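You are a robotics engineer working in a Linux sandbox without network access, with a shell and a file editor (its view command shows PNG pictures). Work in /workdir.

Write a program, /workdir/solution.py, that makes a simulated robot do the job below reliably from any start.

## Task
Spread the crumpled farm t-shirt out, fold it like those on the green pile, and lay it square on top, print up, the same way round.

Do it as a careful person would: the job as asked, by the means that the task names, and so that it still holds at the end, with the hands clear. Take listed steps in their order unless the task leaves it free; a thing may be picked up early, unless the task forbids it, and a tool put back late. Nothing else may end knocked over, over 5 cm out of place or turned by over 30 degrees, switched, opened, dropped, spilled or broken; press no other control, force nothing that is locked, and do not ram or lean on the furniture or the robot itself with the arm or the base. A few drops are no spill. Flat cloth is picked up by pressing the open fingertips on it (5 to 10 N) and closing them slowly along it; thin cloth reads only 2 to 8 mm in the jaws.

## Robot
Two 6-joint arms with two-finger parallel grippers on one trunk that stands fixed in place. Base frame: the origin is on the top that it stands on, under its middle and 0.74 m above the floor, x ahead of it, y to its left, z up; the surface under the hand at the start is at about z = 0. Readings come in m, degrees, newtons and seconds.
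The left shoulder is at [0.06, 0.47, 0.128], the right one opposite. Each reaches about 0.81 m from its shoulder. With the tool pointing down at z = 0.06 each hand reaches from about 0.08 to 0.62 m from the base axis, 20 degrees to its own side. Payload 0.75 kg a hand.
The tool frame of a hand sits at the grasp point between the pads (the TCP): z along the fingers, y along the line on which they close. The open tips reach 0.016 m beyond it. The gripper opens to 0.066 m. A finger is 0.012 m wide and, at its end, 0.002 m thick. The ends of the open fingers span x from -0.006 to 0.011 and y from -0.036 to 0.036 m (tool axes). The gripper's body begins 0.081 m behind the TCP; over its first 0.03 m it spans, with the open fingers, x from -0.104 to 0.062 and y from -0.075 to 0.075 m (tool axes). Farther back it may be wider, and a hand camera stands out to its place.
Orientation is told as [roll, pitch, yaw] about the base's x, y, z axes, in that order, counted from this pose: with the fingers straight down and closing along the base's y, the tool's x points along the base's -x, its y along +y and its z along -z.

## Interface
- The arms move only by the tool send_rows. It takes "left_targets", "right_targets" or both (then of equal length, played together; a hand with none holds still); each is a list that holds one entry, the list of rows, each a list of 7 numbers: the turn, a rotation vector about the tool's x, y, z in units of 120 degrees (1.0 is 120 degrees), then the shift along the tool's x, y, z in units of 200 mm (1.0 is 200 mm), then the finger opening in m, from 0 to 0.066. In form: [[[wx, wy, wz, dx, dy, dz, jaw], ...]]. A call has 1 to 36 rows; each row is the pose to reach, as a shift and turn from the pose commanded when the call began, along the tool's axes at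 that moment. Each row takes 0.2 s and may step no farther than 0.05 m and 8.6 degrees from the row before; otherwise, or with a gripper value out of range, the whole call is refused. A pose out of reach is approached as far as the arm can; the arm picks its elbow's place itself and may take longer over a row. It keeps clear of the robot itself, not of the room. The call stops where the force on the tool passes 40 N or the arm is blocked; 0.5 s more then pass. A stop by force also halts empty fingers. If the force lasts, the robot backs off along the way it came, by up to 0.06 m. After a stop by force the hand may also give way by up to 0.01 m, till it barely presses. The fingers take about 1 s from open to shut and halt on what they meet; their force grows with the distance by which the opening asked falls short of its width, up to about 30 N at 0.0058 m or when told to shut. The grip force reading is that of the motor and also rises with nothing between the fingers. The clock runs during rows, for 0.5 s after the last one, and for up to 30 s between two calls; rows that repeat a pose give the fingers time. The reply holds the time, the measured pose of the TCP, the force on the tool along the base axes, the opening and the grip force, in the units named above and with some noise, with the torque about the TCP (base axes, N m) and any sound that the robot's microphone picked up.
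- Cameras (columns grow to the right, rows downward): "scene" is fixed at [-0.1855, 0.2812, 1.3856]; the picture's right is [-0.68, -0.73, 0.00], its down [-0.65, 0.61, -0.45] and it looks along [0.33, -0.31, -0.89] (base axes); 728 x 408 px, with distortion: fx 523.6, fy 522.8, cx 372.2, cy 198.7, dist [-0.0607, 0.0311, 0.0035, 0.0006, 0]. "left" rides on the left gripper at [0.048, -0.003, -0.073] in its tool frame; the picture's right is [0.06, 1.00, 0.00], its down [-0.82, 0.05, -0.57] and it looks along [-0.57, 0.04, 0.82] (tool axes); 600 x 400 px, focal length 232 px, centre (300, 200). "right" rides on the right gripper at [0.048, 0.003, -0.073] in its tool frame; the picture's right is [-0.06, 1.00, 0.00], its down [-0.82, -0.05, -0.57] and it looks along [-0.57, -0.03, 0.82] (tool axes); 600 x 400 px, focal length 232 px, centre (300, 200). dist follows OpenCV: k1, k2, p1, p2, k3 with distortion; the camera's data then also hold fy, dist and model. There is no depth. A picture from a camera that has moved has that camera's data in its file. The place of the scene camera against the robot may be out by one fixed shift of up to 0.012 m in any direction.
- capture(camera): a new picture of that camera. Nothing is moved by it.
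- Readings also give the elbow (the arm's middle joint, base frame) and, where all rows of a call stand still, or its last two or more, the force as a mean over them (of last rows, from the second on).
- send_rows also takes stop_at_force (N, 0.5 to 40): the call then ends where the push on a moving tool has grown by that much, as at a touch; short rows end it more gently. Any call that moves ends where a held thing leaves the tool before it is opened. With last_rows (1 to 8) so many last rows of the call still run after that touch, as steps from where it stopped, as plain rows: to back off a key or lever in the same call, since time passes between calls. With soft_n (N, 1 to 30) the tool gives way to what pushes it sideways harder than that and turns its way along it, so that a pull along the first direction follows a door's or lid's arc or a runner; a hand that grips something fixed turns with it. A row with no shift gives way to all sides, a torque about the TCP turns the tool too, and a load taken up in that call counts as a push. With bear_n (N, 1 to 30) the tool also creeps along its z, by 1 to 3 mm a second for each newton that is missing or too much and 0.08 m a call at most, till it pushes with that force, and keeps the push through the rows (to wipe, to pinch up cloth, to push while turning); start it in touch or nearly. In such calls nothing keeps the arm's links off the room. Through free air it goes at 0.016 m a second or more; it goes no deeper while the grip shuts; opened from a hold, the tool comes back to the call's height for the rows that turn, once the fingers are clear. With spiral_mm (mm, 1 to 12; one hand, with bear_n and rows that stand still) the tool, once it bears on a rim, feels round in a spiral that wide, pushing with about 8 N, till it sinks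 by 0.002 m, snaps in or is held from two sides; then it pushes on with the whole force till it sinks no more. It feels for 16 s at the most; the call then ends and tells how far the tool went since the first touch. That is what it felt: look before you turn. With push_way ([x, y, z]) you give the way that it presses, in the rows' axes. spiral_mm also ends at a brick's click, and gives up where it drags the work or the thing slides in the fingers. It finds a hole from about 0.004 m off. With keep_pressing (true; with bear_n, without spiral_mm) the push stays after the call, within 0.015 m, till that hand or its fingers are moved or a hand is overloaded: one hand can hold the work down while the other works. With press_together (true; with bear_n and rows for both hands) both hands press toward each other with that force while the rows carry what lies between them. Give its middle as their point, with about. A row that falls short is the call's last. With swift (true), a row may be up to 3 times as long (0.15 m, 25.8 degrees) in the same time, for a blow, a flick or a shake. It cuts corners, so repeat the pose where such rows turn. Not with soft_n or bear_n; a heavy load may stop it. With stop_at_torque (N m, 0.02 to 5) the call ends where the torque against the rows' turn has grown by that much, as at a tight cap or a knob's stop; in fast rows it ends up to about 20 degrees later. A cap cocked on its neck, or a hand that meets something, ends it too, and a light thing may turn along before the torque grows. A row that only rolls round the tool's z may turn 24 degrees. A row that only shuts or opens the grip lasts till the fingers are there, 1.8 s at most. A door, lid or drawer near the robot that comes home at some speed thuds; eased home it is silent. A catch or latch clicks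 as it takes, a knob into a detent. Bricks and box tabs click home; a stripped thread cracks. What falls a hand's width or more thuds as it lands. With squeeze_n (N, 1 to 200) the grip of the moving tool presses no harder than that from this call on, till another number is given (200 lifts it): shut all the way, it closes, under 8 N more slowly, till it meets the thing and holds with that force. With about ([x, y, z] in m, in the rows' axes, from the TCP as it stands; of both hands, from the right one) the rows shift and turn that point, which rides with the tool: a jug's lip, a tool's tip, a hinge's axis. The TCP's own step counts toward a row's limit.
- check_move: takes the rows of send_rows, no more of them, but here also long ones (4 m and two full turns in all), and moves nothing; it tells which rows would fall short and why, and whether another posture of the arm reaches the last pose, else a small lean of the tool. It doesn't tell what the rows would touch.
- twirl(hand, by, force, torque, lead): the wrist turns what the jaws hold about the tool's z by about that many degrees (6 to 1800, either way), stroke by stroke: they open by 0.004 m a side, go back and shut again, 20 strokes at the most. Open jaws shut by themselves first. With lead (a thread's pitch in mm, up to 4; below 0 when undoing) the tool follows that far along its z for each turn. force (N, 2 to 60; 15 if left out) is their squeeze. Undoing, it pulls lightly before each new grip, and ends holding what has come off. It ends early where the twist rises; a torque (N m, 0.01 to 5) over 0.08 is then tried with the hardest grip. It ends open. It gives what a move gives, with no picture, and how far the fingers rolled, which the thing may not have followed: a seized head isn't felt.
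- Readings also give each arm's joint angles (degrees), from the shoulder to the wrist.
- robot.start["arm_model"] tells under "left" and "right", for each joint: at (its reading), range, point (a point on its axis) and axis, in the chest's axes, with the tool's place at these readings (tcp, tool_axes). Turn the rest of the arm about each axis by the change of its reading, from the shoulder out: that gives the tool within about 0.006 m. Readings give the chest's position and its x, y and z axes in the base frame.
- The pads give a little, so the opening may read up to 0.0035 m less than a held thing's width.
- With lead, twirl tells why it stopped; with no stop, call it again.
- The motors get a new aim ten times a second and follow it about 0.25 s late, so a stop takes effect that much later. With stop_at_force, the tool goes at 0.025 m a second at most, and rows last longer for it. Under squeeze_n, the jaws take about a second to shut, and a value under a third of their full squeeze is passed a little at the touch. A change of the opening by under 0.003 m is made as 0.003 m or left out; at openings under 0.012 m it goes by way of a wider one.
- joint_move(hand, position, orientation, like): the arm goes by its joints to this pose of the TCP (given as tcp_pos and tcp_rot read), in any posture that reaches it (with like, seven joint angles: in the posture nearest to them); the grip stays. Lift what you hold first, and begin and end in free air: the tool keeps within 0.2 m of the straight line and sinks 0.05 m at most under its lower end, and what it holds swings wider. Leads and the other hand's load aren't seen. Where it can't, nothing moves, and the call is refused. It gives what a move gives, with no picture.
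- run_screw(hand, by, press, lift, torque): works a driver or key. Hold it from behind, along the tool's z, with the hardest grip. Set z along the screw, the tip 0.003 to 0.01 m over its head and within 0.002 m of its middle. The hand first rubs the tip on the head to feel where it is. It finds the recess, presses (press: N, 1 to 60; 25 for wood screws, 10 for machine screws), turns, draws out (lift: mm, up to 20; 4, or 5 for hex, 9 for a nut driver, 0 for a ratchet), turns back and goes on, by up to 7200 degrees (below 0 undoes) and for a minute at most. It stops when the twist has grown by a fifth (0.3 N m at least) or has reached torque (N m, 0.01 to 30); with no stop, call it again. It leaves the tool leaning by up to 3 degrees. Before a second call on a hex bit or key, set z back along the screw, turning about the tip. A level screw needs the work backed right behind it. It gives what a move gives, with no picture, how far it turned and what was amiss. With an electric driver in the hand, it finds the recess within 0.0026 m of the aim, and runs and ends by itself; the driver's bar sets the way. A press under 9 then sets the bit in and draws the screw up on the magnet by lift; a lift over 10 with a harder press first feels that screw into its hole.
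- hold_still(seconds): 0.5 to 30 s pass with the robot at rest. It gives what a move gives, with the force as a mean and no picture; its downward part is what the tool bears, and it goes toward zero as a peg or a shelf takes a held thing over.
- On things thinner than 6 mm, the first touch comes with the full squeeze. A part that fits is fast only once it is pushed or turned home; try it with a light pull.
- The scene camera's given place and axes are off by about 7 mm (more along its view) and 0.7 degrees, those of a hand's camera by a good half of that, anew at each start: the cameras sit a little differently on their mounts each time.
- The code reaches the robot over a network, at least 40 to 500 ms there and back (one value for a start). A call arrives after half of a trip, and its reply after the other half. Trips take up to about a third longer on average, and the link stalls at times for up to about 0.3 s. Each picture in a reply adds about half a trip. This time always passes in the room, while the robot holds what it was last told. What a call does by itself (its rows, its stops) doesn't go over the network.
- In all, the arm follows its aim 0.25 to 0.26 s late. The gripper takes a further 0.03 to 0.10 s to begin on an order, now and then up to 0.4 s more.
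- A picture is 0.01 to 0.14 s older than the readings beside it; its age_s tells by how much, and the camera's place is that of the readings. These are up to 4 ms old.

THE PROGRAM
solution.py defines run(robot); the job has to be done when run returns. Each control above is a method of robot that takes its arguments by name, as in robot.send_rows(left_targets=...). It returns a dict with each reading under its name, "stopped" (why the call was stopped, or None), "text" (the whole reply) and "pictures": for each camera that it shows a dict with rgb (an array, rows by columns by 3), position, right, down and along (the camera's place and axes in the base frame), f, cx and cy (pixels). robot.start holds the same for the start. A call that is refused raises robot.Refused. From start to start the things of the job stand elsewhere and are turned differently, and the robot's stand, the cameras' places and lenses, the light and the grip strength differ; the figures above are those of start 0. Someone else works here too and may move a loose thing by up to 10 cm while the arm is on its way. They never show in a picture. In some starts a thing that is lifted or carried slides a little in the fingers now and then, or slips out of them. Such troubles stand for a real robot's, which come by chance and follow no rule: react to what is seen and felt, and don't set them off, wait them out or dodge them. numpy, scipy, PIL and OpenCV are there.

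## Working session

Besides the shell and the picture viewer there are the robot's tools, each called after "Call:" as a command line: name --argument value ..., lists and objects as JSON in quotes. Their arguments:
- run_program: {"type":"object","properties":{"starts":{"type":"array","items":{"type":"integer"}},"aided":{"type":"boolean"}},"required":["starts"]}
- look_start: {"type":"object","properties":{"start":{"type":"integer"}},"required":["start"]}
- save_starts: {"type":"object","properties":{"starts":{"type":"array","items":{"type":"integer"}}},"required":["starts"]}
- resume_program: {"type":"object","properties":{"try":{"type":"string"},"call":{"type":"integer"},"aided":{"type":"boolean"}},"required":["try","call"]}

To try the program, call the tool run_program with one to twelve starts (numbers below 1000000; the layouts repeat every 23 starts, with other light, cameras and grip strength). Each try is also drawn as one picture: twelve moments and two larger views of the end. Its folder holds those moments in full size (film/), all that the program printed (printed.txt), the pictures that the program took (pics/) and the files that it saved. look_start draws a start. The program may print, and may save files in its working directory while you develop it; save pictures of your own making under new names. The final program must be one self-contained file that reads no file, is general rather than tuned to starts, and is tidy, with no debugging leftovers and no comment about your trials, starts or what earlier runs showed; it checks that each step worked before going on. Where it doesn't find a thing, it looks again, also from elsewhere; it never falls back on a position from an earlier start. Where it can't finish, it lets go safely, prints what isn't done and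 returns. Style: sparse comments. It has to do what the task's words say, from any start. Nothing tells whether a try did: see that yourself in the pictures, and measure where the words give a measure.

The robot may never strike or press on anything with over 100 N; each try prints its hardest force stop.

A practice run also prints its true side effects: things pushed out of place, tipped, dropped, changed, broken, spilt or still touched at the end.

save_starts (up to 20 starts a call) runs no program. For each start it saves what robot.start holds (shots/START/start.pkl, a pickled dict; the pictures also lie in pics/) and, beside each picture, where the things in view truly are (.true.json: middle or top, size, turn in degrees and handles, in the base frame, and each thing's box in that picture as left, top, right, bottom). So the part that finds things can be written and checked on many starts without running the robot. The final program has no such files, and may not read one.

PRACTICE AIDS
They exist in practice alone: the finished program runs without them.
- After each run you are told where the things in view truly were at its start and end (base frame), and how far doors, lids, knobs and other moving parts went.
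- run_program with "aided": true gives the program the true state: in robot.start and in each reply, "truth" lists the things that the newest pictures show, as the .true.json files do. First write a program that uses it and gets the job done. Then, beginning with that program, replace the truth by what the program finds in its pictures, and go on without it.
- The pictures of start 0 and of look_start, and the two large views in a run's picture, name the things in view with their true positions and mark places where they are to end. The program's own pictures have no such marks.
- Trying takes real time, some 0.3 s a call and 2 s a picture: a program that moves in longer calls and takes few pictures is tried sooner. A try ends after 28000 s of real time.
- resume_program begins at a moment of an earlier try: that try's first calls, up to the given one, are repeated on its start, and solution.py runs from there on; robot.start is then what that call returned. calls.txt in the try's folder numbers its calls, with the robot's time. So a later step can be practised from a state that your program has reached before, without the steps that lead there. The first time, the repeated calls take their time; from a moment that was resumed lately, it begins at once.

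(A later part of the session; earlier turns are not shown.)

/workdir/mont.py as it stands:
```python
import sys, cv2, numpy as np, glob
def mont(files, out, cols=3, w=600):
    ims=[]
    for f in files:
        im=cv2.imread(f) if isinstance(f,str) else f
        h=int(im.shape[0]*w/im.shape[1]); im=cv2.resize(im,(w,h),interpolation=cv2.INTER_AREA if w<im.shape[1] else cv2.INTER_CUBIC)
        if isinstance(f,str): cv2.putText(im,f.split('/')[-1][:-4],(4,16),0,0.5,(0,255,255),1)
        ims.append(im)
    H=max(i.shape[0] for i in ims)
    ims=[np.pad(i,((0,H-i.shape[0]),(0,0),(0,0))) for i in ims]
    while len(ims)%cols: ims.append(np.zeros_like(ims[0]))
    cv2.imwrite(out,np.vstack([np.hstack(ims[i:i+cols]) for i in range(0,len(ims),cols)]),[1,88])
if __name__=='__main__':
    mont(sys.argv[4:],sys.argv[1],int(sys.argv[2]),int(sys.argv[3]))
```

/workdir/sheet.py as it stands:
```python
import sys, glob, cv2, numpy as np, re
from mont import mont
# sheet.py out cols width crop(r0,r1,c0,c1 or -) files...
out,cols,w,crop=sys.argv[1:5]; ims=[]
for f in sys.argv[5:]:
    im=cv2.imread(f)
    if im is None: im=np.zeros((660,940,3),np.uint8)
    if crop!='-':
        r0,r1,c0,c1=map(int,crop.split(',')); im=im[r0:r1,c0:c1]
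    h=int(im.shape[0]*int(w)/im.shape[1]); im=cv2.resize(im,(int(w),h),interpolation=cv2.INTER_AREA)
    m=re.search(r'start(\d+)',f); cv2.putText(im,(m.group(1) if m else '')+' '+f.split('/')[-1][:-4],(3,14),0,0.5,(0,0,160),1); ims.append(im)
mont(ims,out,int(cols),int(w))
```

View /workdir/v/a.jpg

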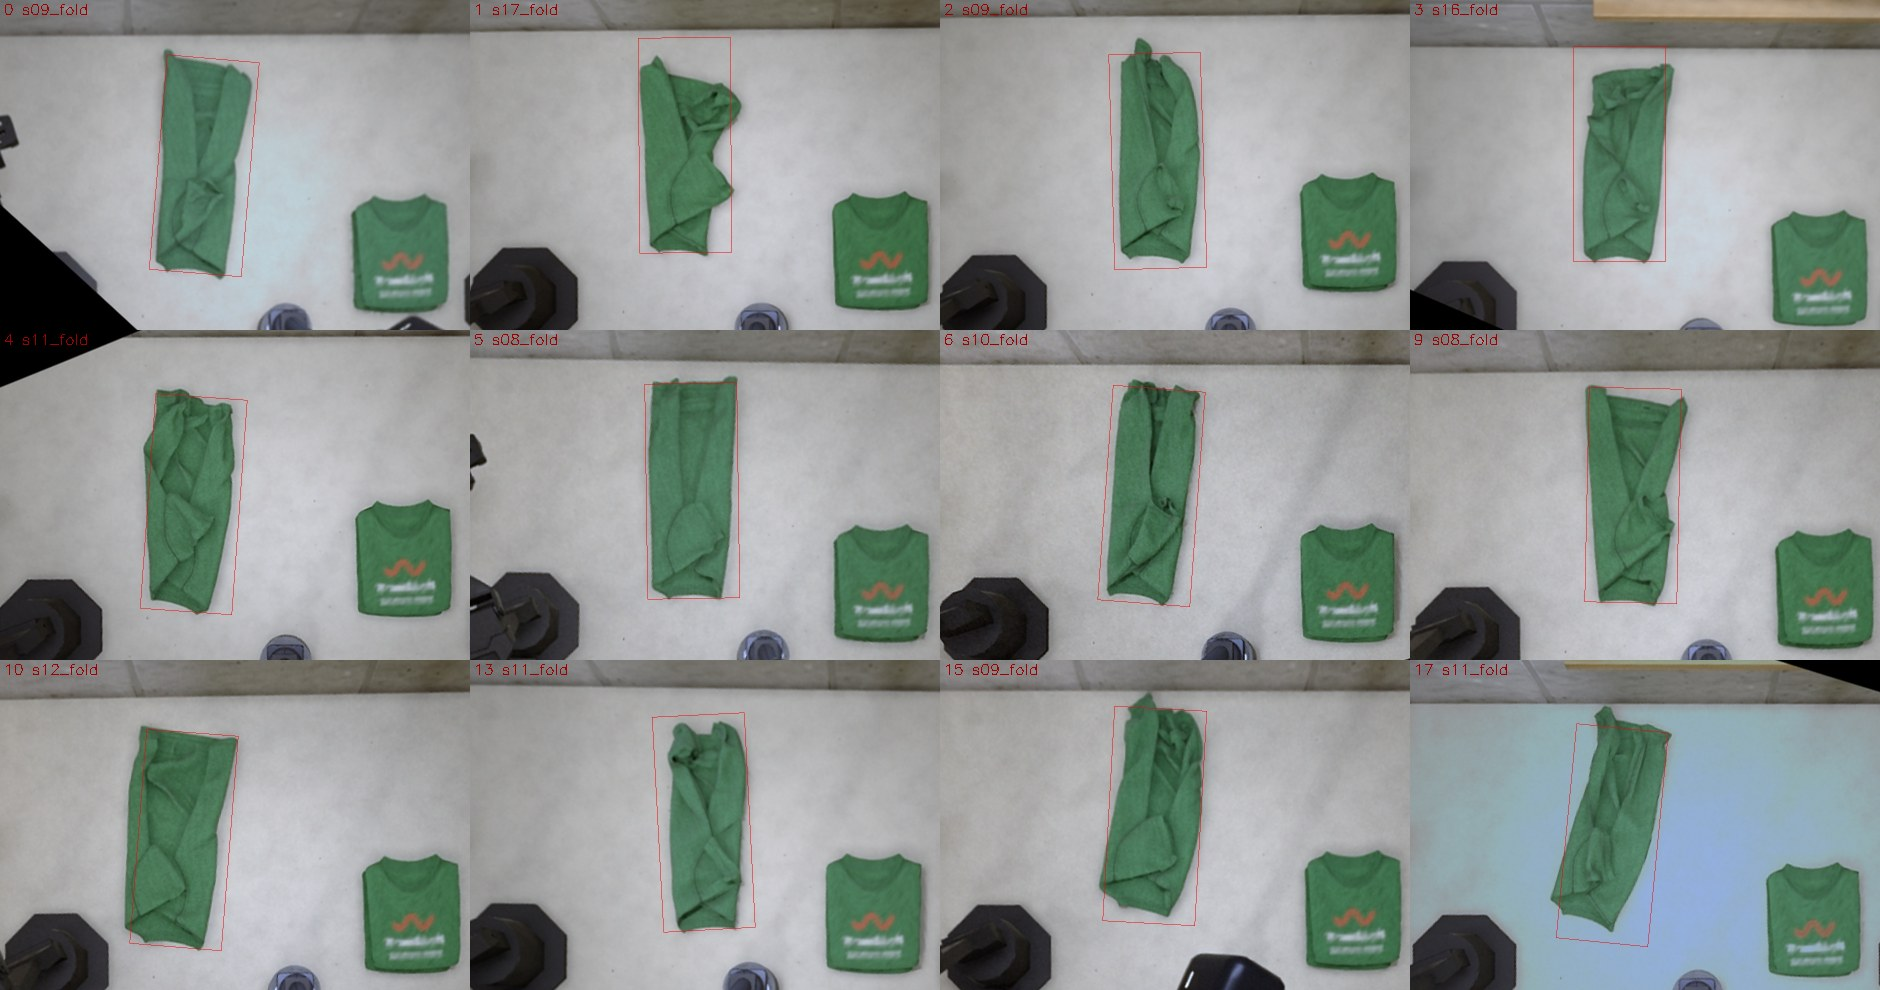

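View /workdir/v/b.jpg

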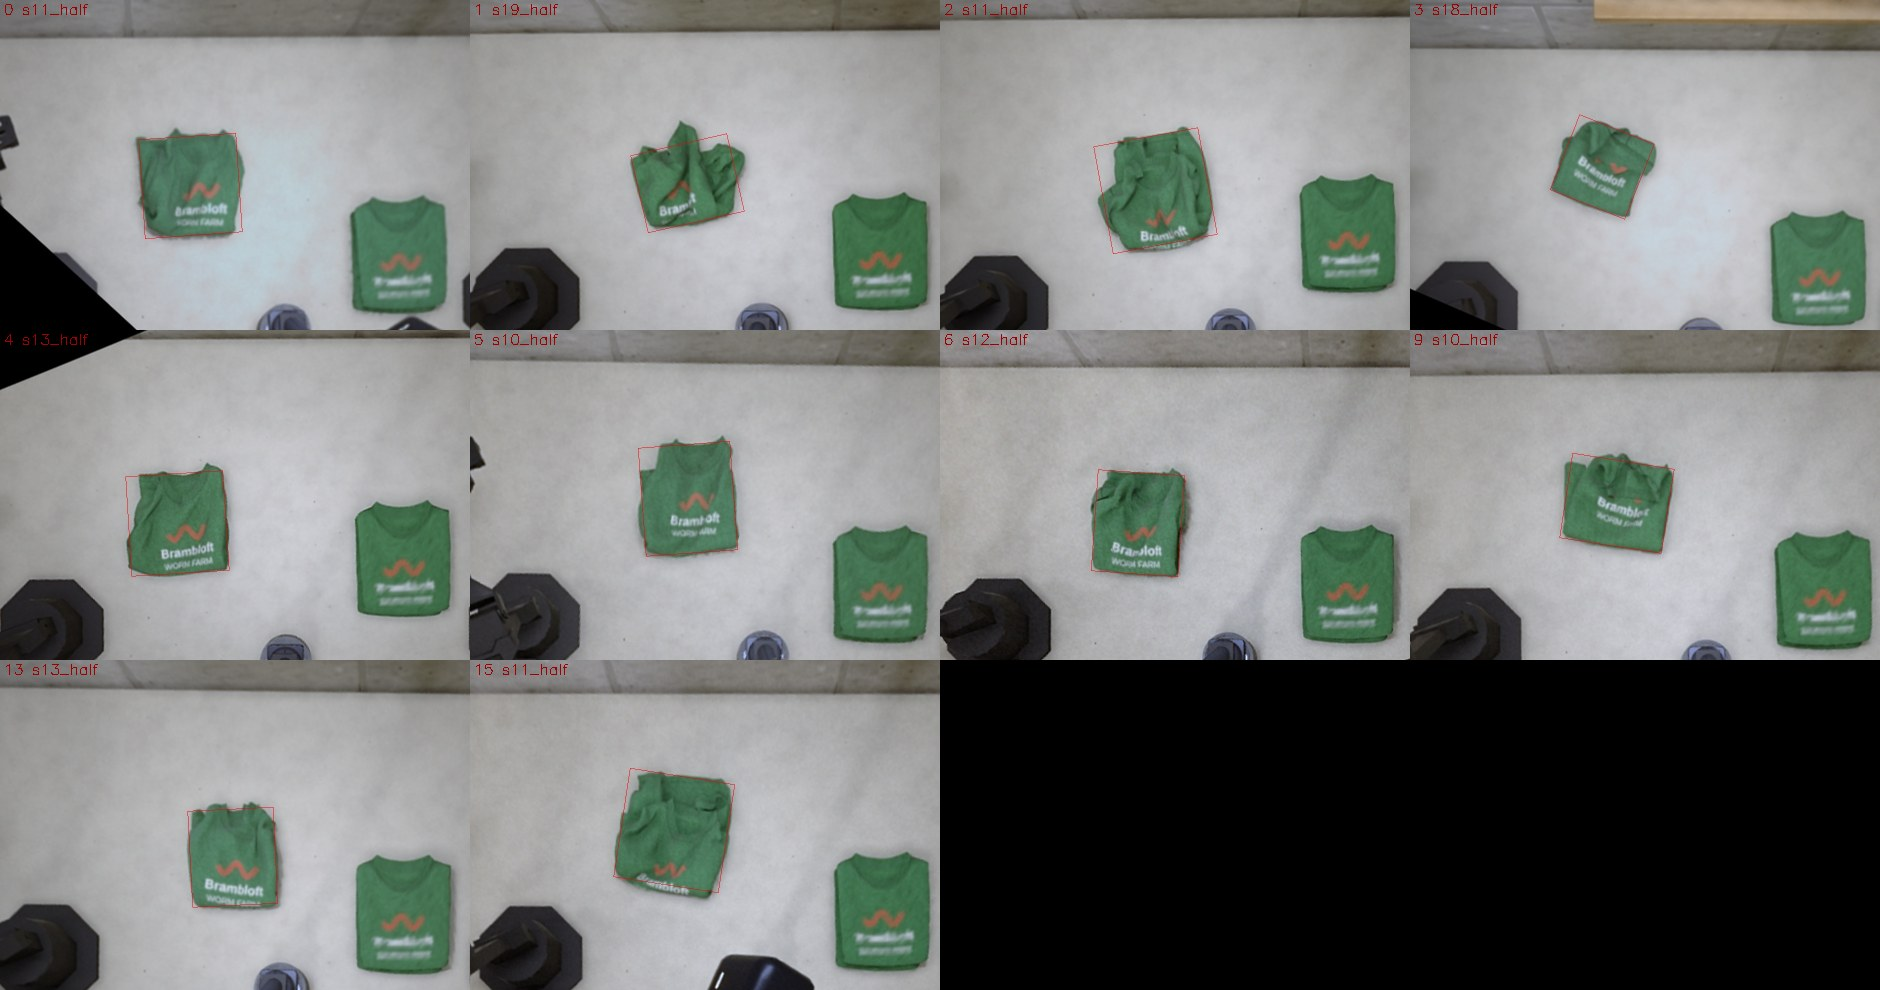

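View /workdir/v/c.jpg

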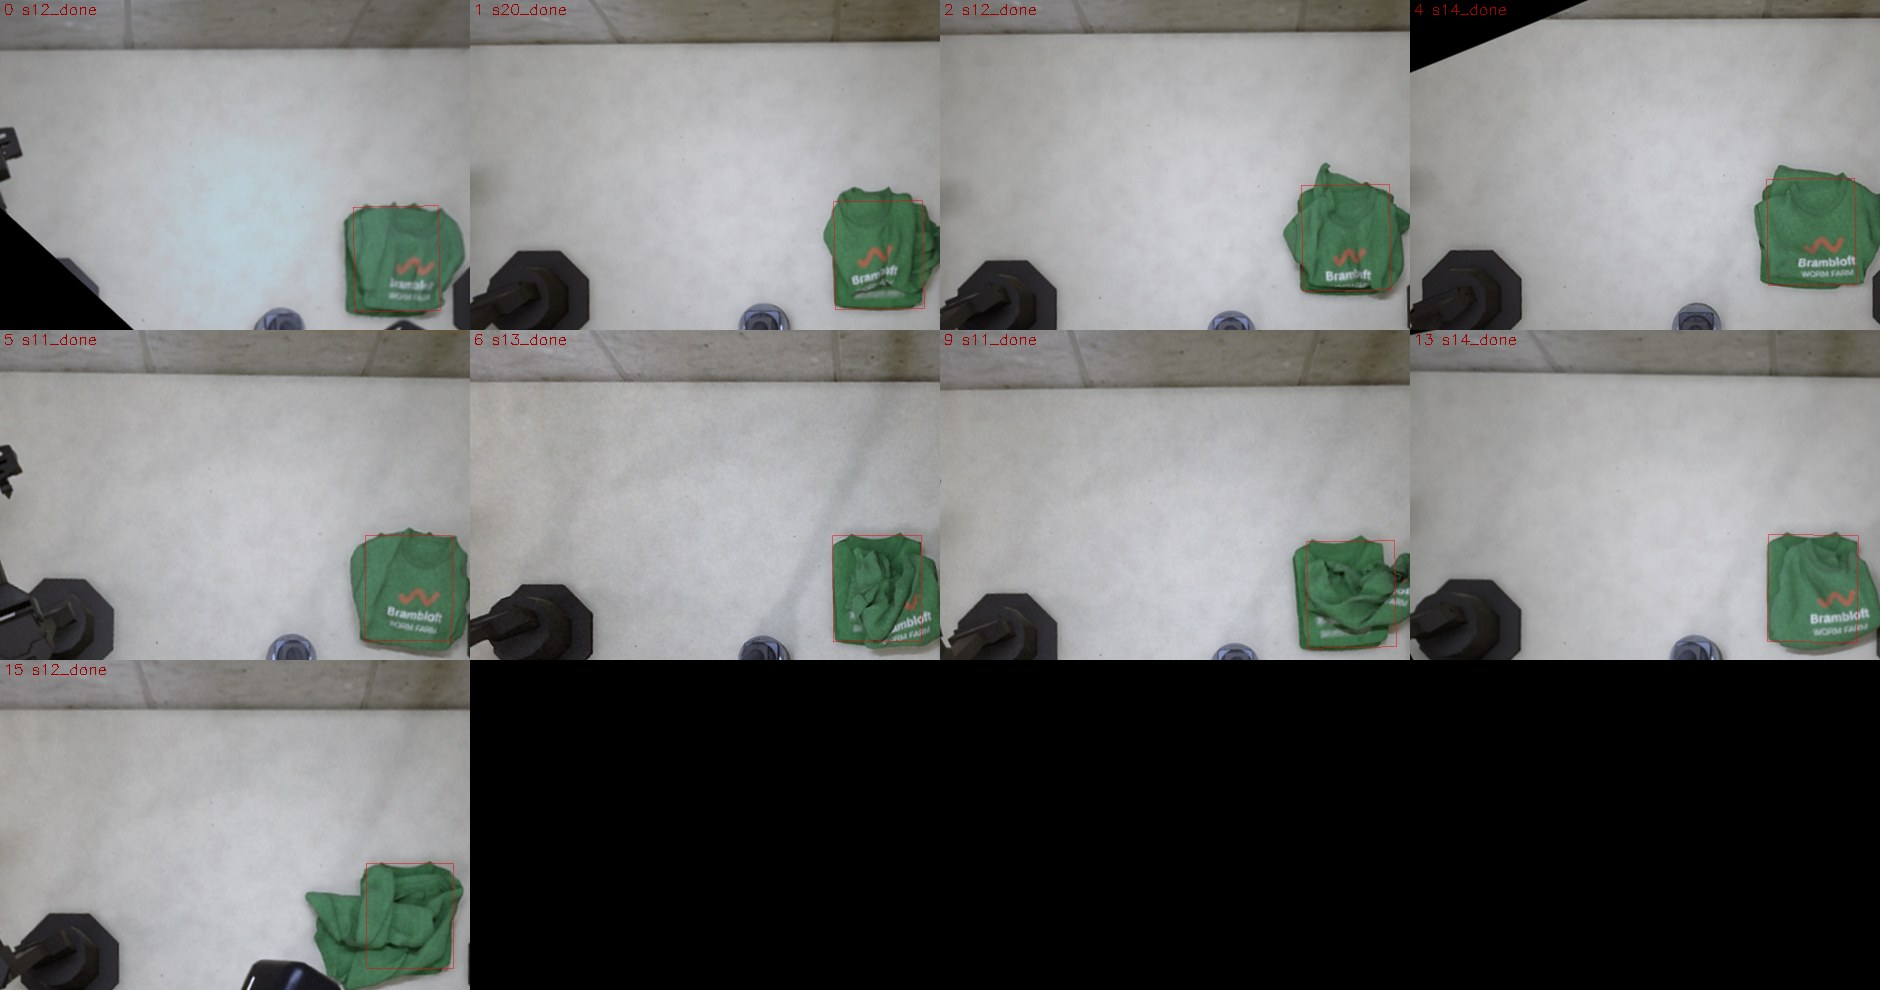

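```bash
cd /workdir && python3 sheet.py v/a.jpg 4 470 - runs/012_start5/s0[5-9]*.jpg runs/012_start5/s1*.jpg runs/012_start2/s0[5-9]*.jpg; python3 sheet.py v/b.jpg 3 640 - runs/012_start{5,0,13,6,4,2}/t_hang.jpg runs/012_start{5,0,13,6,4,2}/t_over.jpg; grep -v "^#.*pic" runs/012_start5/log.txt | sed -n '/FLAT/,$p' | cut -c1-330 | head -90
```

```text
FLAT 0.96
   side 1 sleeve [0.318 0.241]
   grip left [0.24, -0.097, 0.018, -89.145, 7.715, -2.115, 0.0] 0.022
#58 send_rows t=138.9 wall=823 stop=None [] | l p=[0.2279, -0.0878, 0.0498] r=[0.6, -6.5, -88.8] F=[-2.7, 8.2, -1.1] w=0.0326 g=0.1 
   sight left [-0.016  0.002] [0.016 0.   ] 0.99 672.0
#60 send_rows t=140.1 wall=826 stop=None [] | l p=[0.2375, -0.098, 0.0186] r=[0.9, -7.5, -89.4] F=[1.2, -1.6, 2.0] w=0.0326 g=0.0 
#61 send_rows t=146.6 wall=854 stop=None ['bear_n', 'push_way', 'squeeze_n'] | l p=[0.2332, -0.1003, 0.0177] r=[0.9, -8.1, -89.8] F=[-2.2, -1.0, 7.5] w=0.0042 g=4.0 
#62 send_rows t=150.7 wall=878 stop=None [] | l p=[0.2353, 0.1873, 0.03] r=[-4.7, -19.8, -88.5] F=[-2.1, 0.7, 0.9] w=0.0025 g=25.4 
#63 send_rows t=152.7 wall=889 stop=None [] | l p=[0.2319, 0.2151, 0.0658] r=[-4.9, -18.9, -88.8] F=[0.2, -1.2, -2.0] w=0.0255 g=0.1 
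#64 send_rows t=156.6 wall=892 stop=None [] | l p=[0.269, 0.5496, 0.1937] r=[-0.5, 0.1, 19.2] F=[-2.9, -1.4, -2.3] w=0.0255 g=0.0 
   side 1 hem [-0.009  0.094]
   side 1 rest [-0.005  0.094]
   side 1 rest [-0.005  0.094]
   side -1 sleeve [ 0.327 -0.244]
   grip left [0.224, 0.369, 0.018, -89.145, 0.0, 0.0, 0.0] 0.033
#66 send_rows t=160.5 wall=896 stop=None [] | l p=[0.2255, 0.3762, 0.0588] r=[0.8, -0.1, -88.9] F=[0.7, -0.6, 1.9] w=0.0345 g=0.0 
   sight left [0.    0.002] [-0.008  0.006] 0.99 690.0
#68 send_rows t=161.8 wall=898 stop=None [] | l p=[0.2171, 0.3744, 0.0219] r=[0.8, -0.2, -89.2] F=[0.1, 0.0, 2.0] w=0.0345 g=0.0 
#69 send_rows t=168.2 wall=939 stop=None ['bear_n', 'push_way', 'squeeze_n'] | l p=[0.2174, 0.3732, 0.018] r=[1.1, -0.4, -89.1] F=[1.0, -1.3, 5.5] w=0.0042 g=4.9 
#70 send_rows t=172.0 wall=964 stop=None [] | l p=[0.2225, 0.0995, 0.028] r=[0.2, 40.8, -88.9] F=[-0.9, 6.1, 1.2] w=0.0042 g=4.4 
#71 send_rows t=174.3 wall=978 stop=None [] | l p=[0.2223, 0.0711, 0.0619] r=[1.5, 41.5, -87.9] F=[-0.1, 5.2, -0.7] w=0.0261 g=0.2 
#72 send_rows t=178.3 wall=984 stop=None [] | l p=[0.2638, 0.5509, 0.1929] r=[-0.4, 0.6, 20.0] F=[-2.3, -2.2, -1.9] w=0.0261 g=0.1 
   side -1 hem [ 0.048 -0.145]
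   grip left [0.506, 0.272, 0.018, -73.145, 5.18, -6.096, 0.0] 0.018
#74 send_rows t=181.8 wall=987 stop=None [] | l p=[0.4959, 0.2847, 0.0587] r=[0.1, -7.9, -72.8] F=[-2.2, 1.1, 0.3] w=0.0351 g=0.0 
   sight left [-0.008  0.008] [0.004 0.008] 0.98 918.0
#76 send_rows t=183.1 wall=990 stop=None [] | l p=[0.5027, 0.2834, 0.0233] r=[0.5, -8.3, -73.4] F=[0.3, -1.4, 3.3] w=0.0351 g=0.1 
#77 send_rows t=186.4 wall=1009 stop=None ['bear_n', 'push_way', 'squeeze_n'] | l p=[0.491, 0.2843, 0.0192] r=[1.1, -8.8, -73.4] F=[5.5, -1.7, 8.1] w=0.0029 g=8.0 
#78 send_rows t=192.5 wall=1052 stop=None [] | l p=[0.5292, 0.2012, 0.0238] r=[-19.5, 2.8, 106.3] F=[-5.0, 4.4, 1.2] w=0.0029 g=8.7 
#79 send_rows t=194.7 wall=1068 stop=None [] | l p=[0.5287, 0.1961, 0.0524] r=[-18.8, 1.8, 106.9] F=[0.3, 0.1, -2.8] w=0.0259 g=0.0 
#80 send_rows t=198.5 wall=1073 stop=None [] | l p=[0.2684, 0.5478, 0.1892] r=[-0.5, 0.5, 20.3] F=[-3.0, -0.6, -2.0] w=0.0259 g=0.0 
   side -1 rest [ 0.173 -0.085]
   side -1 rest [ 0.173 -0.085]
STRIP [0.344 0.14 ] -1.7 [0.423 0.16 ] -0.217
   grip right [0.166, 0.074, 0.018, 178.257, 3.952, 0.619, 0.0] 0.037
#83 send_rows t=204.2 wall=1081 stop=None [] | r p=[0.1646, 0.0723, 0.0606] r=[-3.2, 0.8, 177.9] F=[0.1, -2.1, 2.1] w=0.0361 g=0.1 
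   sight right [-0.004  0.   ] [ 0.012 -0.002] 0.98 777.0
#85 send_rows t=205.5 wall=1091 stop=None [] | r p=[0.1721, 0.0714, 0.0225] r=[-3.3, 0.9, 178.4] F=[0.0, 2.1, 1.0] w=0.0361 g=0.1 
#86 send_rows t=209.2 wall=1121 stop=None ['bear_n', 'push_way', 'squeeze_n'] | r p=[0.1757, 0.0889, 0.0151] r=[-3.6, 0.9, 178.4] F=[-0.2, -8.1, 7.8] w=0.0042 g=25.1 
#87 send_rows t=210.5 wall=1132 stop=None [] | r p=[0.1739, 0.0866, 0.0104] r=[-27.0, 4.8, 177.4] F=[0.7, 5.1, 3.1] w=0.0039 g=25.3 
   grip left [0.171, 0.215, 0.018, -181.743, 3.604, -1.736, 0.0] 0.039
#88 send_rows t=216.3 wall=1180 stop=None [] | l p=[0.1688, 0.2331, 0.0617] r=[3.9, 1.0, 179.0] F=[1.2, -2.1, 1.5] w=0.0348 g=0.0 
   sight left [-0.004  0.016] [-0.006 -0.016] 0.99 606.0
#90 send_rows t=217.6 wall=1191 stop=None [] | l p=[0.162, 0.2152, 0.0224] r=[3.8, 0.7, 178.4] F=[0.6, -0.1, 1.6] w=0.0348 g=0.1 
#91 send_rows t=221.3 wall=1223 stop=None ['bear_n', 'push_way', 'squeeze_n'] | l p=[0.1617, 0.2002, 0.0195] r=[3.6, 0.7, 178.4] F=[0.3, 4.5, 6.8] w=0.0035 g=25.2 
#92 send_rows t=225.2 wall=1255 stop=None [] | l p=[0.1588, 0.2057, 0.2453] r=[21.8, -40.3, -100.4] F=[1.7, 0.1, -3.3] w=0.0034 g=25.0 | r p=[0.1759, 0.0888, 0.2318] r=[-6.3, -26.8, 90.2] F=[-0.5, -2.4, -2.9] w=0.0038 g=24.7 
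#94 send_rows t=229.9 wall=1291 stop=None [] | l p=[0.3735, 0.1984, 0.0405] r=[-19.0, -22.8, 1.4] F=[-3.3, 1.9, 1.1] w=0.0034 g=25.6 | r p=[0.3891, 0.0788, 0.0322] r=[25.0, -14.4, -3.9] F=[-2.4, -6.5, 0.6] w=0.0036 g=24.8 
#95 send_rows t=231.8 wall=1303 stop=None [] | l p=[0.3697, 0.2134, 0.0763] r=[-18.3, -22.4, 1.7] F=[-0.2, -0.6, -2.3] w=0.0304 g=0.1 | r p=[0.387, 0.0632, 0.0583] r=[24.2, -13.9, -4.3] F=[0.9, 1.8, -1.5] w=0.0296 g=0.1 
#96 send_rows t=235.0 wall=1308 stop=None [] | l p=[0.2647, 0.5506, 0.1963] r=[-0.7, 0.1, 19.9] F=[-2.6, -1.4, -2.2] w=0.0304 g=0.0 | r p=[0.3087, -0.4465, 0.193] r=[0.0, 0.4, 5.1] F=[1.7, 0.3, -0.7] w=0.0296 g=0.1 
PACKET [0.324 0.145] 4.3 [0.217 0.184]
PILE [ 0.146 -0.236] -0.5 [0.21  0.174]
   grip right [0.247, 0.051, 0.018, 4.472, 12.681, 5.933, 0.0] 0.07
#99 send_rows t=238.7 wall=1313 stop=None [] | r p=[0.2565, 0.0448, 0.0676] r=[12.3, -0.3, 4.9] F=[-2.6, -6.1, -0.8] w=0.0387 g=0.1 
   sight right [ 0.008 -0.002] [-0.018  0.006] 0.94 825.0
#101 send_rows t=240.0 wall=1315 stop=None [] | r p=[0.2391, 0.0553, 0.0361] r=[13.3, -0.2, 4.4] F=[0.7, 1.2, 1.6] w=0.0387 g=0.0 
#102 send_rows t=243.6 wall=1341 stop=None ['bear_n', 'push_way', 'squeeze_n'] | r p=[0.2413, 0.0718, 0.0179] r=[13.5, 0.0, 4.2] F=[-1.1, -8.1, 6.3] w=0.0073 g=11.8 
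#103 send_rows t=244.7 wall=1350 stop=None [] | r p=[0.239, 0.0714, 0.0146] r=[27.3, -5.2, 3.2] F=[1.6, 5.1, 3.7] w=0.007 g=10.9 
   grip left [0.233, 0.225, 0.018, 4.472, 12.22, -6.832, 0.0] 0.042
#104 send_rows t=247.1 wall=1369 stop=None [] | l p=[0.2253, 0.231, 0.0801] r=[-14.1, -1.1, 4.5] F=[1.4, -0.2, 1.5] w=0.0364 g=0.1 
   sight left [-0.01  0.  ] [0.    0.012] 0.97 1151.0
#106 send_rows t=248.4 wall=1380 stop=None [] | l p=[0.2206, 0.2375, 0.042] r=[-14.1, -1.0, 4.4] F=[0.5, -0.7, 2.2] w=0.0364 g=0.1 
#107 send_rows t=252.1 wall=1418 stop=None ['bear_n', 'push_way', 'squeeze_n'] | l p=[0.2235, 0.2226, 0.0233] r=[-13.9, -0.4, 4.7] F=[-1.0, 3.5, 6.5] w=0.004 g=24.9 
#110 send_rows t=256.0 wall=1457 stop=None [] | l p=[0.39, 0.2369, 0.2751] r=[-22.8, -16.2, 7.4] F=[-1.9, 0.8, -2.3] w=0.0036 g=25.2 | r p=[0.4073, 0.0902, 0.2542] r=[37.0, -37.0, -7.5] F=[0.8, 1.3, -1.3] w=0.0062 g=8.9 
#112 send_rows t=261.0 wall=1494 stop=None [] | l p=[0.2329, -0.1552, 0.261] r=[-48.3, -13.2, 4.9] F=[3.1, -9.2, 1.5] w=0.0036 g=25.0 | r p=[0.2335, -0.2998, 0.28] r=[-11.0, 10.4, -1.4] F=[2.4, 1.7, 2.2] w=0.0051 g=24.2 
#114 send_rows t=265.3 wall=1529 stop=None [] | l p=[0.0582, -0.1453, 0.0639] r=[-39.3, -0.9, -0.2] F=[0.6, 6.3, 2.1] w=0.0036 g=25.0 | r p=[0.0559, -0.2998, 0.0719] r=[-18.8, -1.7, -0.2] F=[0.0, 0.7, 5.8] w=0.0051 g=24.8 
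#117 send_rows t=267.9 wall=1558 stop=None [] | l p=[0.0542, -0.1286, 0.0922] r=[-37.9, -0.7, -0.3] F=[1.2, -3.7, -1.8] w=0.0337 g=0.0 | r p=[0.0551, -0.3134, 0.1084] r=[-20.3, -2.2, -0.3] F=[-0.2, -0.5, -2.6] w=0.0341 g=0.0 
#118 send_rows t=269.0 wall=1560 stop=None [] | l p=[0.0535, -0.1269, 0.1321] r=[-37.4, -0.7, -0.3] F=[0.0, -0.1, -2.9] w=0.0337 g=0.0 | r p=[0.0548, -0.3129, 0.153] r=[-31.4, -3.0, 0.1] F=[0.5, -2.6, -0.6] w=0.0341 g=0.0 
#119 send_rows t=273.7 wall=1563 stop=None [] | l p=[0.266, 0.55, 0.1966] r=[-0.6, 0.1, 20.2] F=[-2.3, -1.5, -2.1] w=0.0337 g=0.0 | r p=[0.3062, -0.4486, 0.1949] r=[0.0, 4.5, 4.9] F=[-2.8, 0.6, -1.9] w=0.0341 g=0.1 
```

View /workdir/v/a.jpg

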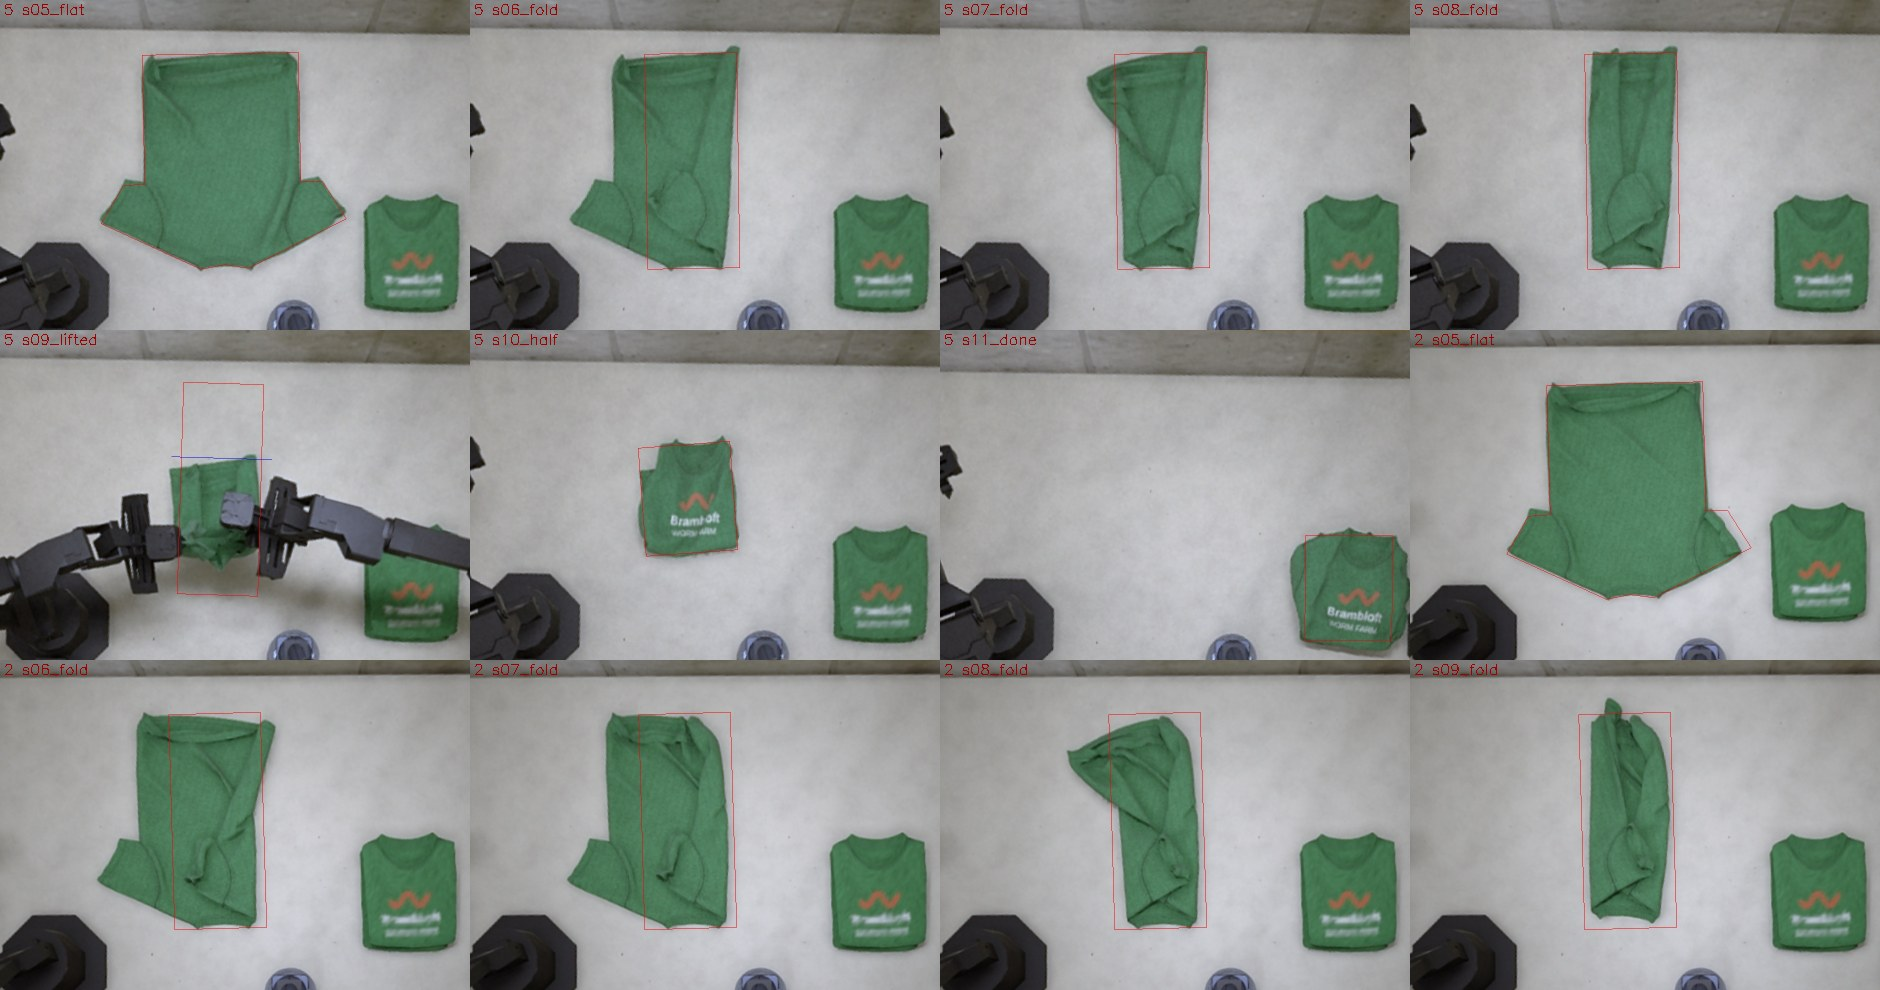

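View /workdir/v/b.jpg

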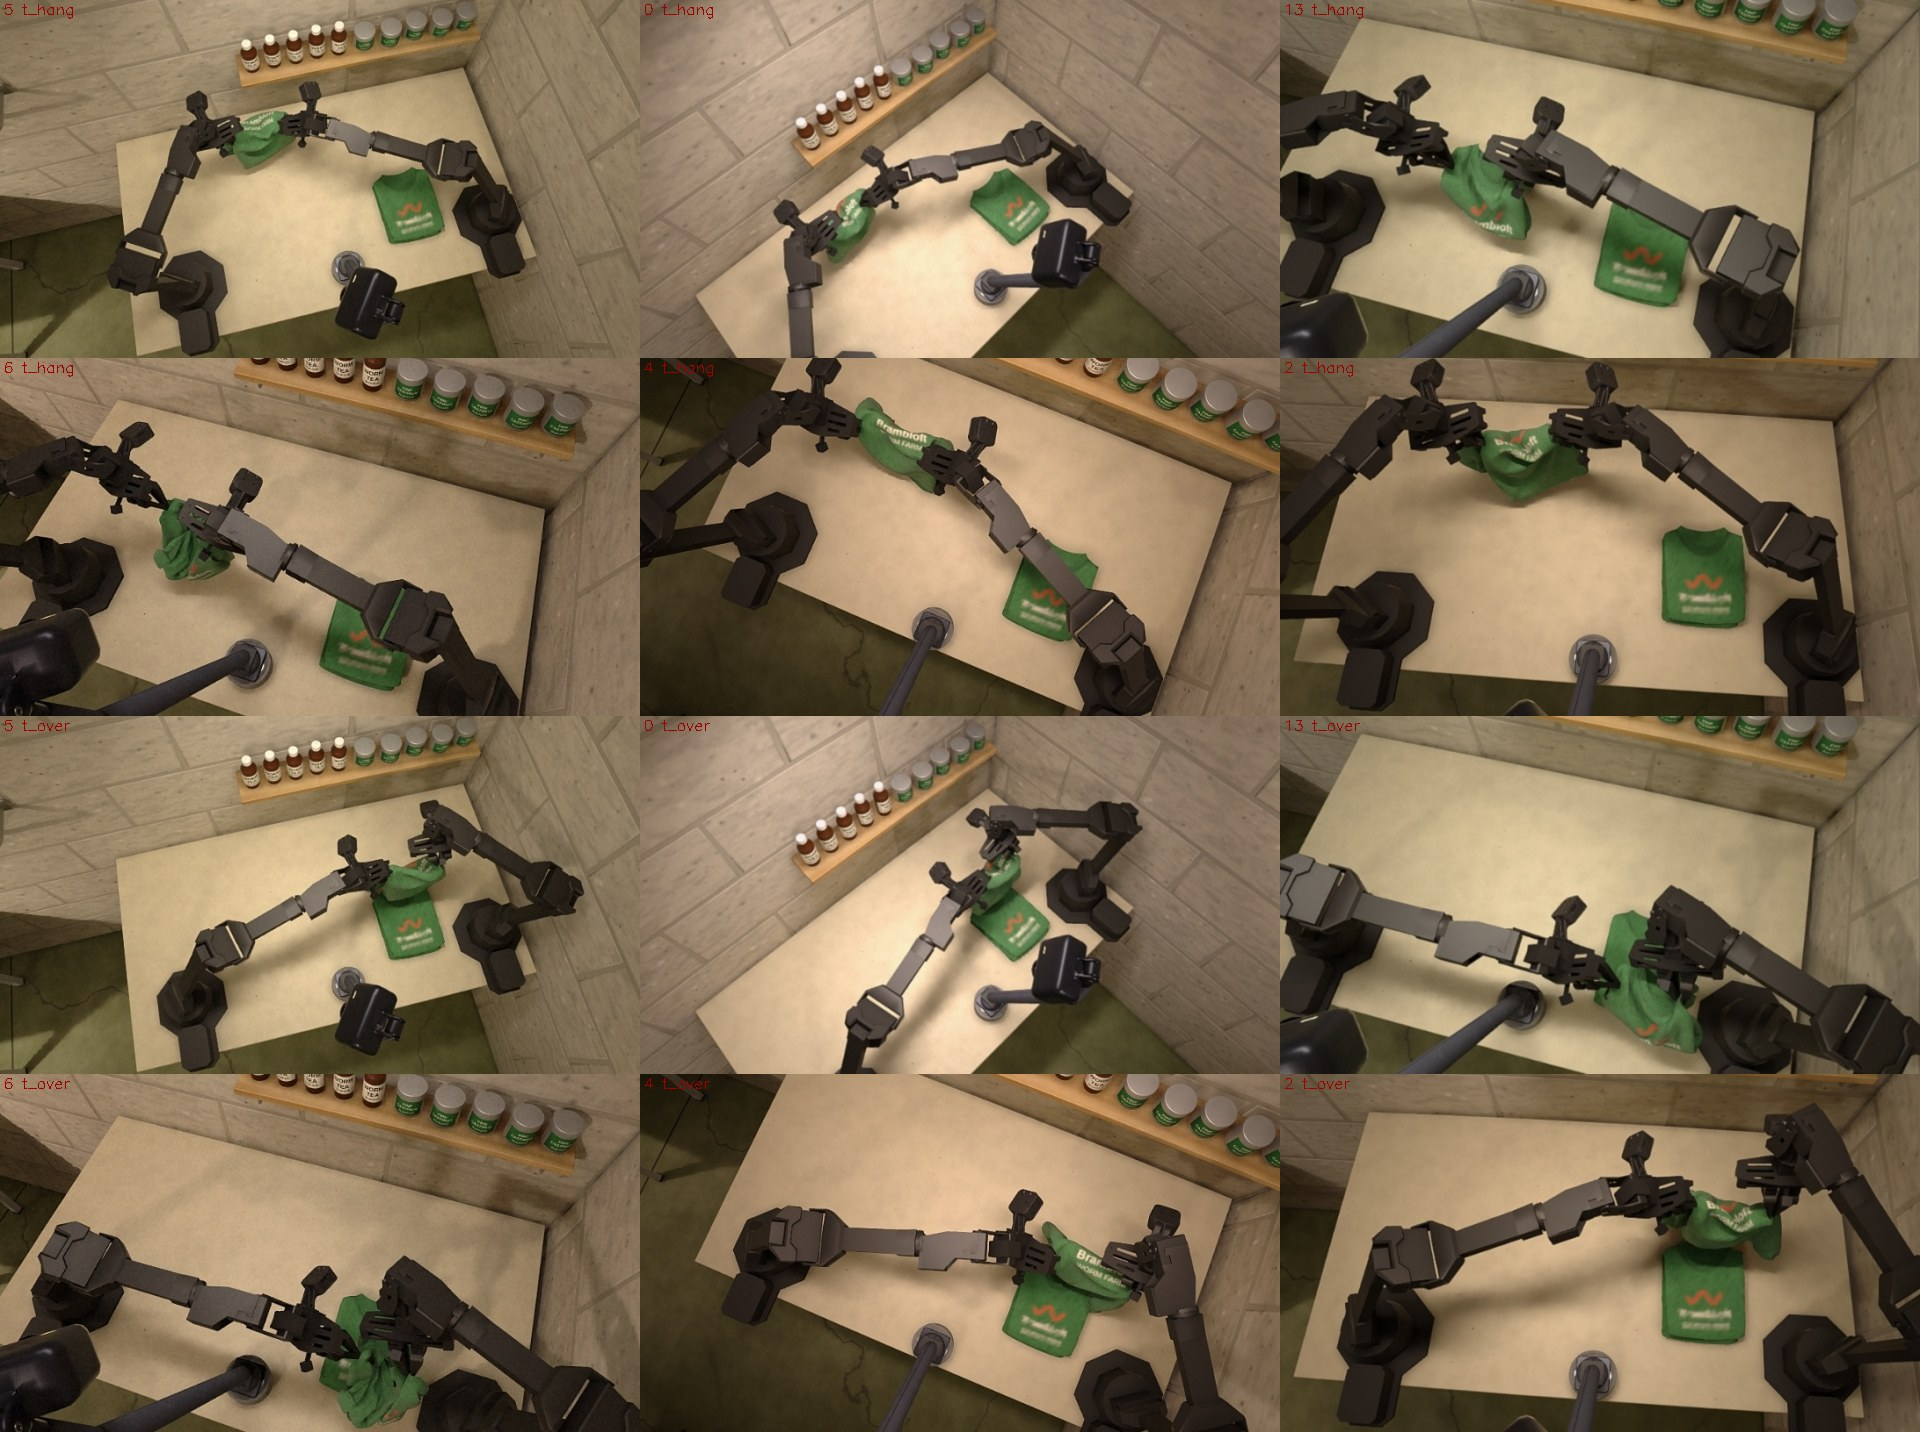

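```bash
cd /workdir && ls runs/012_start5/pics | grep -v json | tr '\n' ' '; echo; grep "pic" runs/012_start5/log.txt | cut -c1-200; which gcc cc g++ clang; python3 -c "import numba" ; python3 -c "import mujoco"
```

```text
000_left.png 000_right.png 000_scene.png 001_scene.png 002_scene.png 004_left.png 016_scene.png 018_right.png 023_left.png 035_scene.png 037_right.png 042_left.png 053_scene.png 056_right.png 061_left.png 071_scene.png 072_scene.png 073_scene.png 075_left.png 083_scene.png 085_left.png 093_scene.png 095_left.png 102_scene.png 103_scene.png 105_right.png 111_left.png 116_scene.png 120_scene.png 121_scene.png 123_right.png 128_left.png 132_left.png 133_right.png 135_scene.png 137_scene.png 139_left.png 140_right.png 144_scene.png 
#1 pic scene t=None ([[0.136, 0.185, 0.002], [0.146, 0.239, 0.002], [0.122, 0.294, 0.001], [0.203, 0.179, 0.001]], [0.133, 0.25, 0.056], 0.17, 0.118)
#2 pic scene t=None ([[0.136, 0.185, 0.002], [0.146, 0.239, 0.002], [0.122, 0.294, 0.001], [0.203, 0.179, 0.001]], [0.133, 0.25, 0.056], 0.17, 0.118)
#4 pic left t=None ([[0.136, 0.185, 0.002], [0.146, 0.239, 0.002], [0.122, 0.294, 0.001], [0.203, 0.179, 0.001]], [0.133, 0.25, 0.056], 0.17, 0.118)
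#11 pic scene t=None ([[0.323, 0.437, 0.008], [0.313, 0.278, 0.03], [0.345, -0.012, 0.03], [0.334, 0.344, 0.001]], [0.26, 0.116, 0.003], 0.43, 0.043)
#13 pic right t=None ([[0.323, 0.437, 0.008], [0.313, 0.278, 0.03], [0.345, -0.012, 0.03], [0.334, 0.344, 0.001]], [0.26, 0.116, 0.003], 0.43, 0.043)
#17 pic left t=None ([[0.323, 0.436, 0.009], [0.313, 0.278, 0.03], [0.346, -0.022, 0.043], [0.334, 0.344, 0.001]], [0.262, 0.113, 0.007], 0.43, 0.043)
#26 pic scene t=None ([[0.463, 0.403, 0.011], [0.266, 0.167, 0.017], [0.417, -0.119, 0.017], [0.192, 0.225, 0.012]], [0.295, -0.012, 0.002], 0.6, 0.024)
#28 pic right t=None ([[0.463, 0.403, 0.011], [0.266, 0.167, 0.017], [0.417, -0.119, 0.017], [0.192, 0.225, 0.012]], [0.295, -0.012, 0.002], 0.6, 0.024)
#32 pic left t=None ([[0.463, 0.403, 0.011], [0.267, 0.163, 0.017], [0.412, -0.104, 0.021], [0.193, 0.22, 0.012]], [0.3, -0.017, 0.002], 0.59, 0.028)
#41 pic scene t=None ([[0.167, 0.315, 0.003], [0.202, 0.004, 0.002], [0.458, -0.095, 0.018], [0.439, 0.385, 0.007]], [0.378, 0.139, 0.006], 0.71, 0.026)
#43 pic right t=None ([[0.167, 0.315, 0.003], [0.202, 0.004, 0.002], [0.458, -0.095, 0.018], [0.439, 0.385, 0.007]], [0.378, 0.139, 0.006], 0.71, 0.026)
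#47 pic left t=None ([[0.166, 0.314, 0.003], [0.204, 0.009, 0.001], [0.458, -0.095, 0.018], [0.439, 0.385, 0.007]], [0.378, 0.139, 0.006], 0.7, 0.026)
#55 pic scene t=None ([[0.519, 0.281, 0.027], [0.534, 0.02, 0.019], [0.224, -0.097, 0.011], [0.201, 0.381, 0.005]], [0.121, 0.132, 0.004], 0.95, 0.027)
#56 pic scene t=None ([[0.519, 0.281, 0.027], [0.534, 0.02, 0.019], [0.224, -0.097, 0.011], [0.201, 0.381, 0.005]], [0.121, 0.132, 0.004], 0.95, 0.027)
#57 pic scene t=None ([[0.519, 0.281, 0.027], [0.534, 0.02, 0.019], [0.224, -0.097, 0.011], [0.201, 0.381, 0.005]], [0.121, 0.132, 0.004], 0.95, 0.027)
#59 pic left t=None ([[0.519, 0.281, 0.027], [0.534, 0.02, 0.019], [0.224, -0.097, 0.011], [0.201, 0.381, 0.005]], [0.121, 0.132, 0.004], 0.95, 0.027)
#65 pic scene t=None ([[0.519, 0.28, 0.027], [0.541, 0.073, 0.005], [0.238, 0.224, 0.026], [0.201, 0.381, 0.005]], [0.122, 0.132, 0.002], 0.7, 0.033)
#67 pic left t=None ([[0.519, 0.28, 0.027], [0.541, 0.073, 0.005], [0.238, 0.224, 0.026], [0.201, 0.381, 0.005]], [0.122, 0.132, 0.002], 0.7, 0.033)
#73 pic scene t=None ([[0.488, 0.288, 0.018], [0.541, 0.078, 0.004], [0.241, 0.187, 0.02], [0.222, 0.089, 0.034]], [0.122, 0.133, 0.002], 0.5, 0.036)
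#75 pic left t=None ([[0.488, 0.288, 0.018], [0.541, 0.078, 0.004], [0.241, 0.187, 0.02], [0.222, 0.089, 0.034]], [0.122, 0.133, 0.002], 0.5, 0.036)
#81 pic scene t=None ([[0.55, 0.177, 0.007], [0.542, 0.079, 0.004], [0.245, 0.191, 0.02], [0.227, 0.091, 0.032]], [0.124, 0.136, 0.002], 0.47, 0.034)
#82 pic scene t=None ([[0.55, 0.177, 0.007], [0.542, 0.079, 0.004], [0.245, 0.191, 0.02], [0.227, 0.091, 0.032]], [0.124, 0.136, 0.002], 0.47, 0.034)
#84 pic right t=None ([[0.55, 0.177, 0.007], [0.542, 0.079, 0.004], [0.245, 0.191, 0.02], [0.227, 0.091, 0.032]], [0.124, 0.136, 0.002], 0.47, 0.034)
#89 pic left t=None ([[0.549, 0.175, 0.008], [0.542, 0.079, 0.004], [0.243, 0.191, 0.02], [0.225, 0.098, 0.036]], [0.125, 0.134, 0.002], 0.46, 0.04)
#93 pic scene t=None ([[0.379, 0.194, 0.007], [0.387, 0.1, 0.004], [0.185, 0.205, 0.163], [0.221, 0.195, 0.109]], [0.124, 0.134, 0.219], 0.29, 0.259)
#97 pic scene t=None ([[0.379, 0.195, 0.004], [0.391, 0.096, 0.004], [0.33, 0.109, 0.016], [0.311, 0.184, 0.021]], [0.429, 0.133, 0.002], 0.28, 0.054)
#98 pic scene t=None ([[0.379, 0.195, 0.004], [0.391, 0.096, 0.004], [0.33, 0.109, 0.016], [0.311, 0.184, 0.021]], [0.429, 0.133, 0.002], 0.28, 0.054)
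#100 pic right t=None ([[0.379, 0.195, 0.004], [0.391, 0.096, 0.004], [0.33, 0.109, 0.016], [0.311, 0.184, 0.021]], [0.429, 0.133, 0.002], 0.28, 0.054)
#105 pic left t=None ([[0.379, 0.196, 0.004], [0.39, 0.096, 0.004], [0.33, 0.112, 0.016], [0.312, 0.186, 0.021]], [0.427, 0.131, 0.002], 0.27, 0.052)
#108 pic left t=None ([[0.379, 0.196, 0.005], [0.39, 0.096, 0.004], [0.33, 0.112, 0.016], [0.311, 0.186, 0.021]], [0.425, 0.138, 0.002], 0.27, 0.041)
#109 pic right t=None ([[0.379, 0.196, 0.005], [0.39, 0.096, 0.004], [0.33, 0.112, 0.016], [0.311, 0.186, 0.021]], [0.425, 0.138, 0.002], 0.27, 0.041)
#111 pic scene t=None ([[0.411, 0.225, 0.066], [0.437, 0.089, 0.081], [0.432, 0.114, 0.148], [0.4, 0.24, 0.128]], [0.46, 0.132, 0.08], 0.14, 0.278)
#113 pic scene t=None ([[0.256, -0.202, 0.058], [0.251, -0.342, 0.091], [0.245, -0.307, 0.147], [0.249, -0.171, 0.115]], [0.293, -0.276, 0.075], 0.16, 0.282)
#115 pic left t=None ([[0.224, -0.195, 0.048], [0.173, -0.37, 0.006], [0.158, -0.319, 0.057], [0.2, -0.16, 0.049]], [0.253, -0.277, 0.044], 0.34, 0.078)
#116 pic right t=None ([[0.224, -0.195, 0.048], [0.173, -0.37, 0.006], [0.158, -0.319, 0.057], [0.2, -0.16, 0.049]], [0.253, -0.277, 0.044], 0.34, 0.078)
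#120 pic scene t=None ([[0.225, -0.195, 0.047], [0.171, -0.368, 0.005], [0.159, -0.319, 0.057], [0.2, -0.16, 0.049]], [0.253, -0.276, 0.043], 0.34, 0.085)which: no gcc in (/usr/local/sbin:/usr/local/bin:/usr/sbin:/usr/bin:/sbin:/bin)
which: no cc in (/usr/local/sbin:/usr/local/bin:/usr/sbin:/usr/bin:/sbin:/bin)
which: no g++ in (/usr/local/sbin:/usr/local/bin:/usr/sbin:/usr/bin:/sbin:/bin)
which: no clang in (/usr/local/sbin:/usr/local/bin:/usr/sbin:/usr/bin:/sbin:/bin)
Traceback (most recent call last):
  File "<string>", line 1, in <module>
    import numba
ModuleNotFoundError: No module named 'numba'
```

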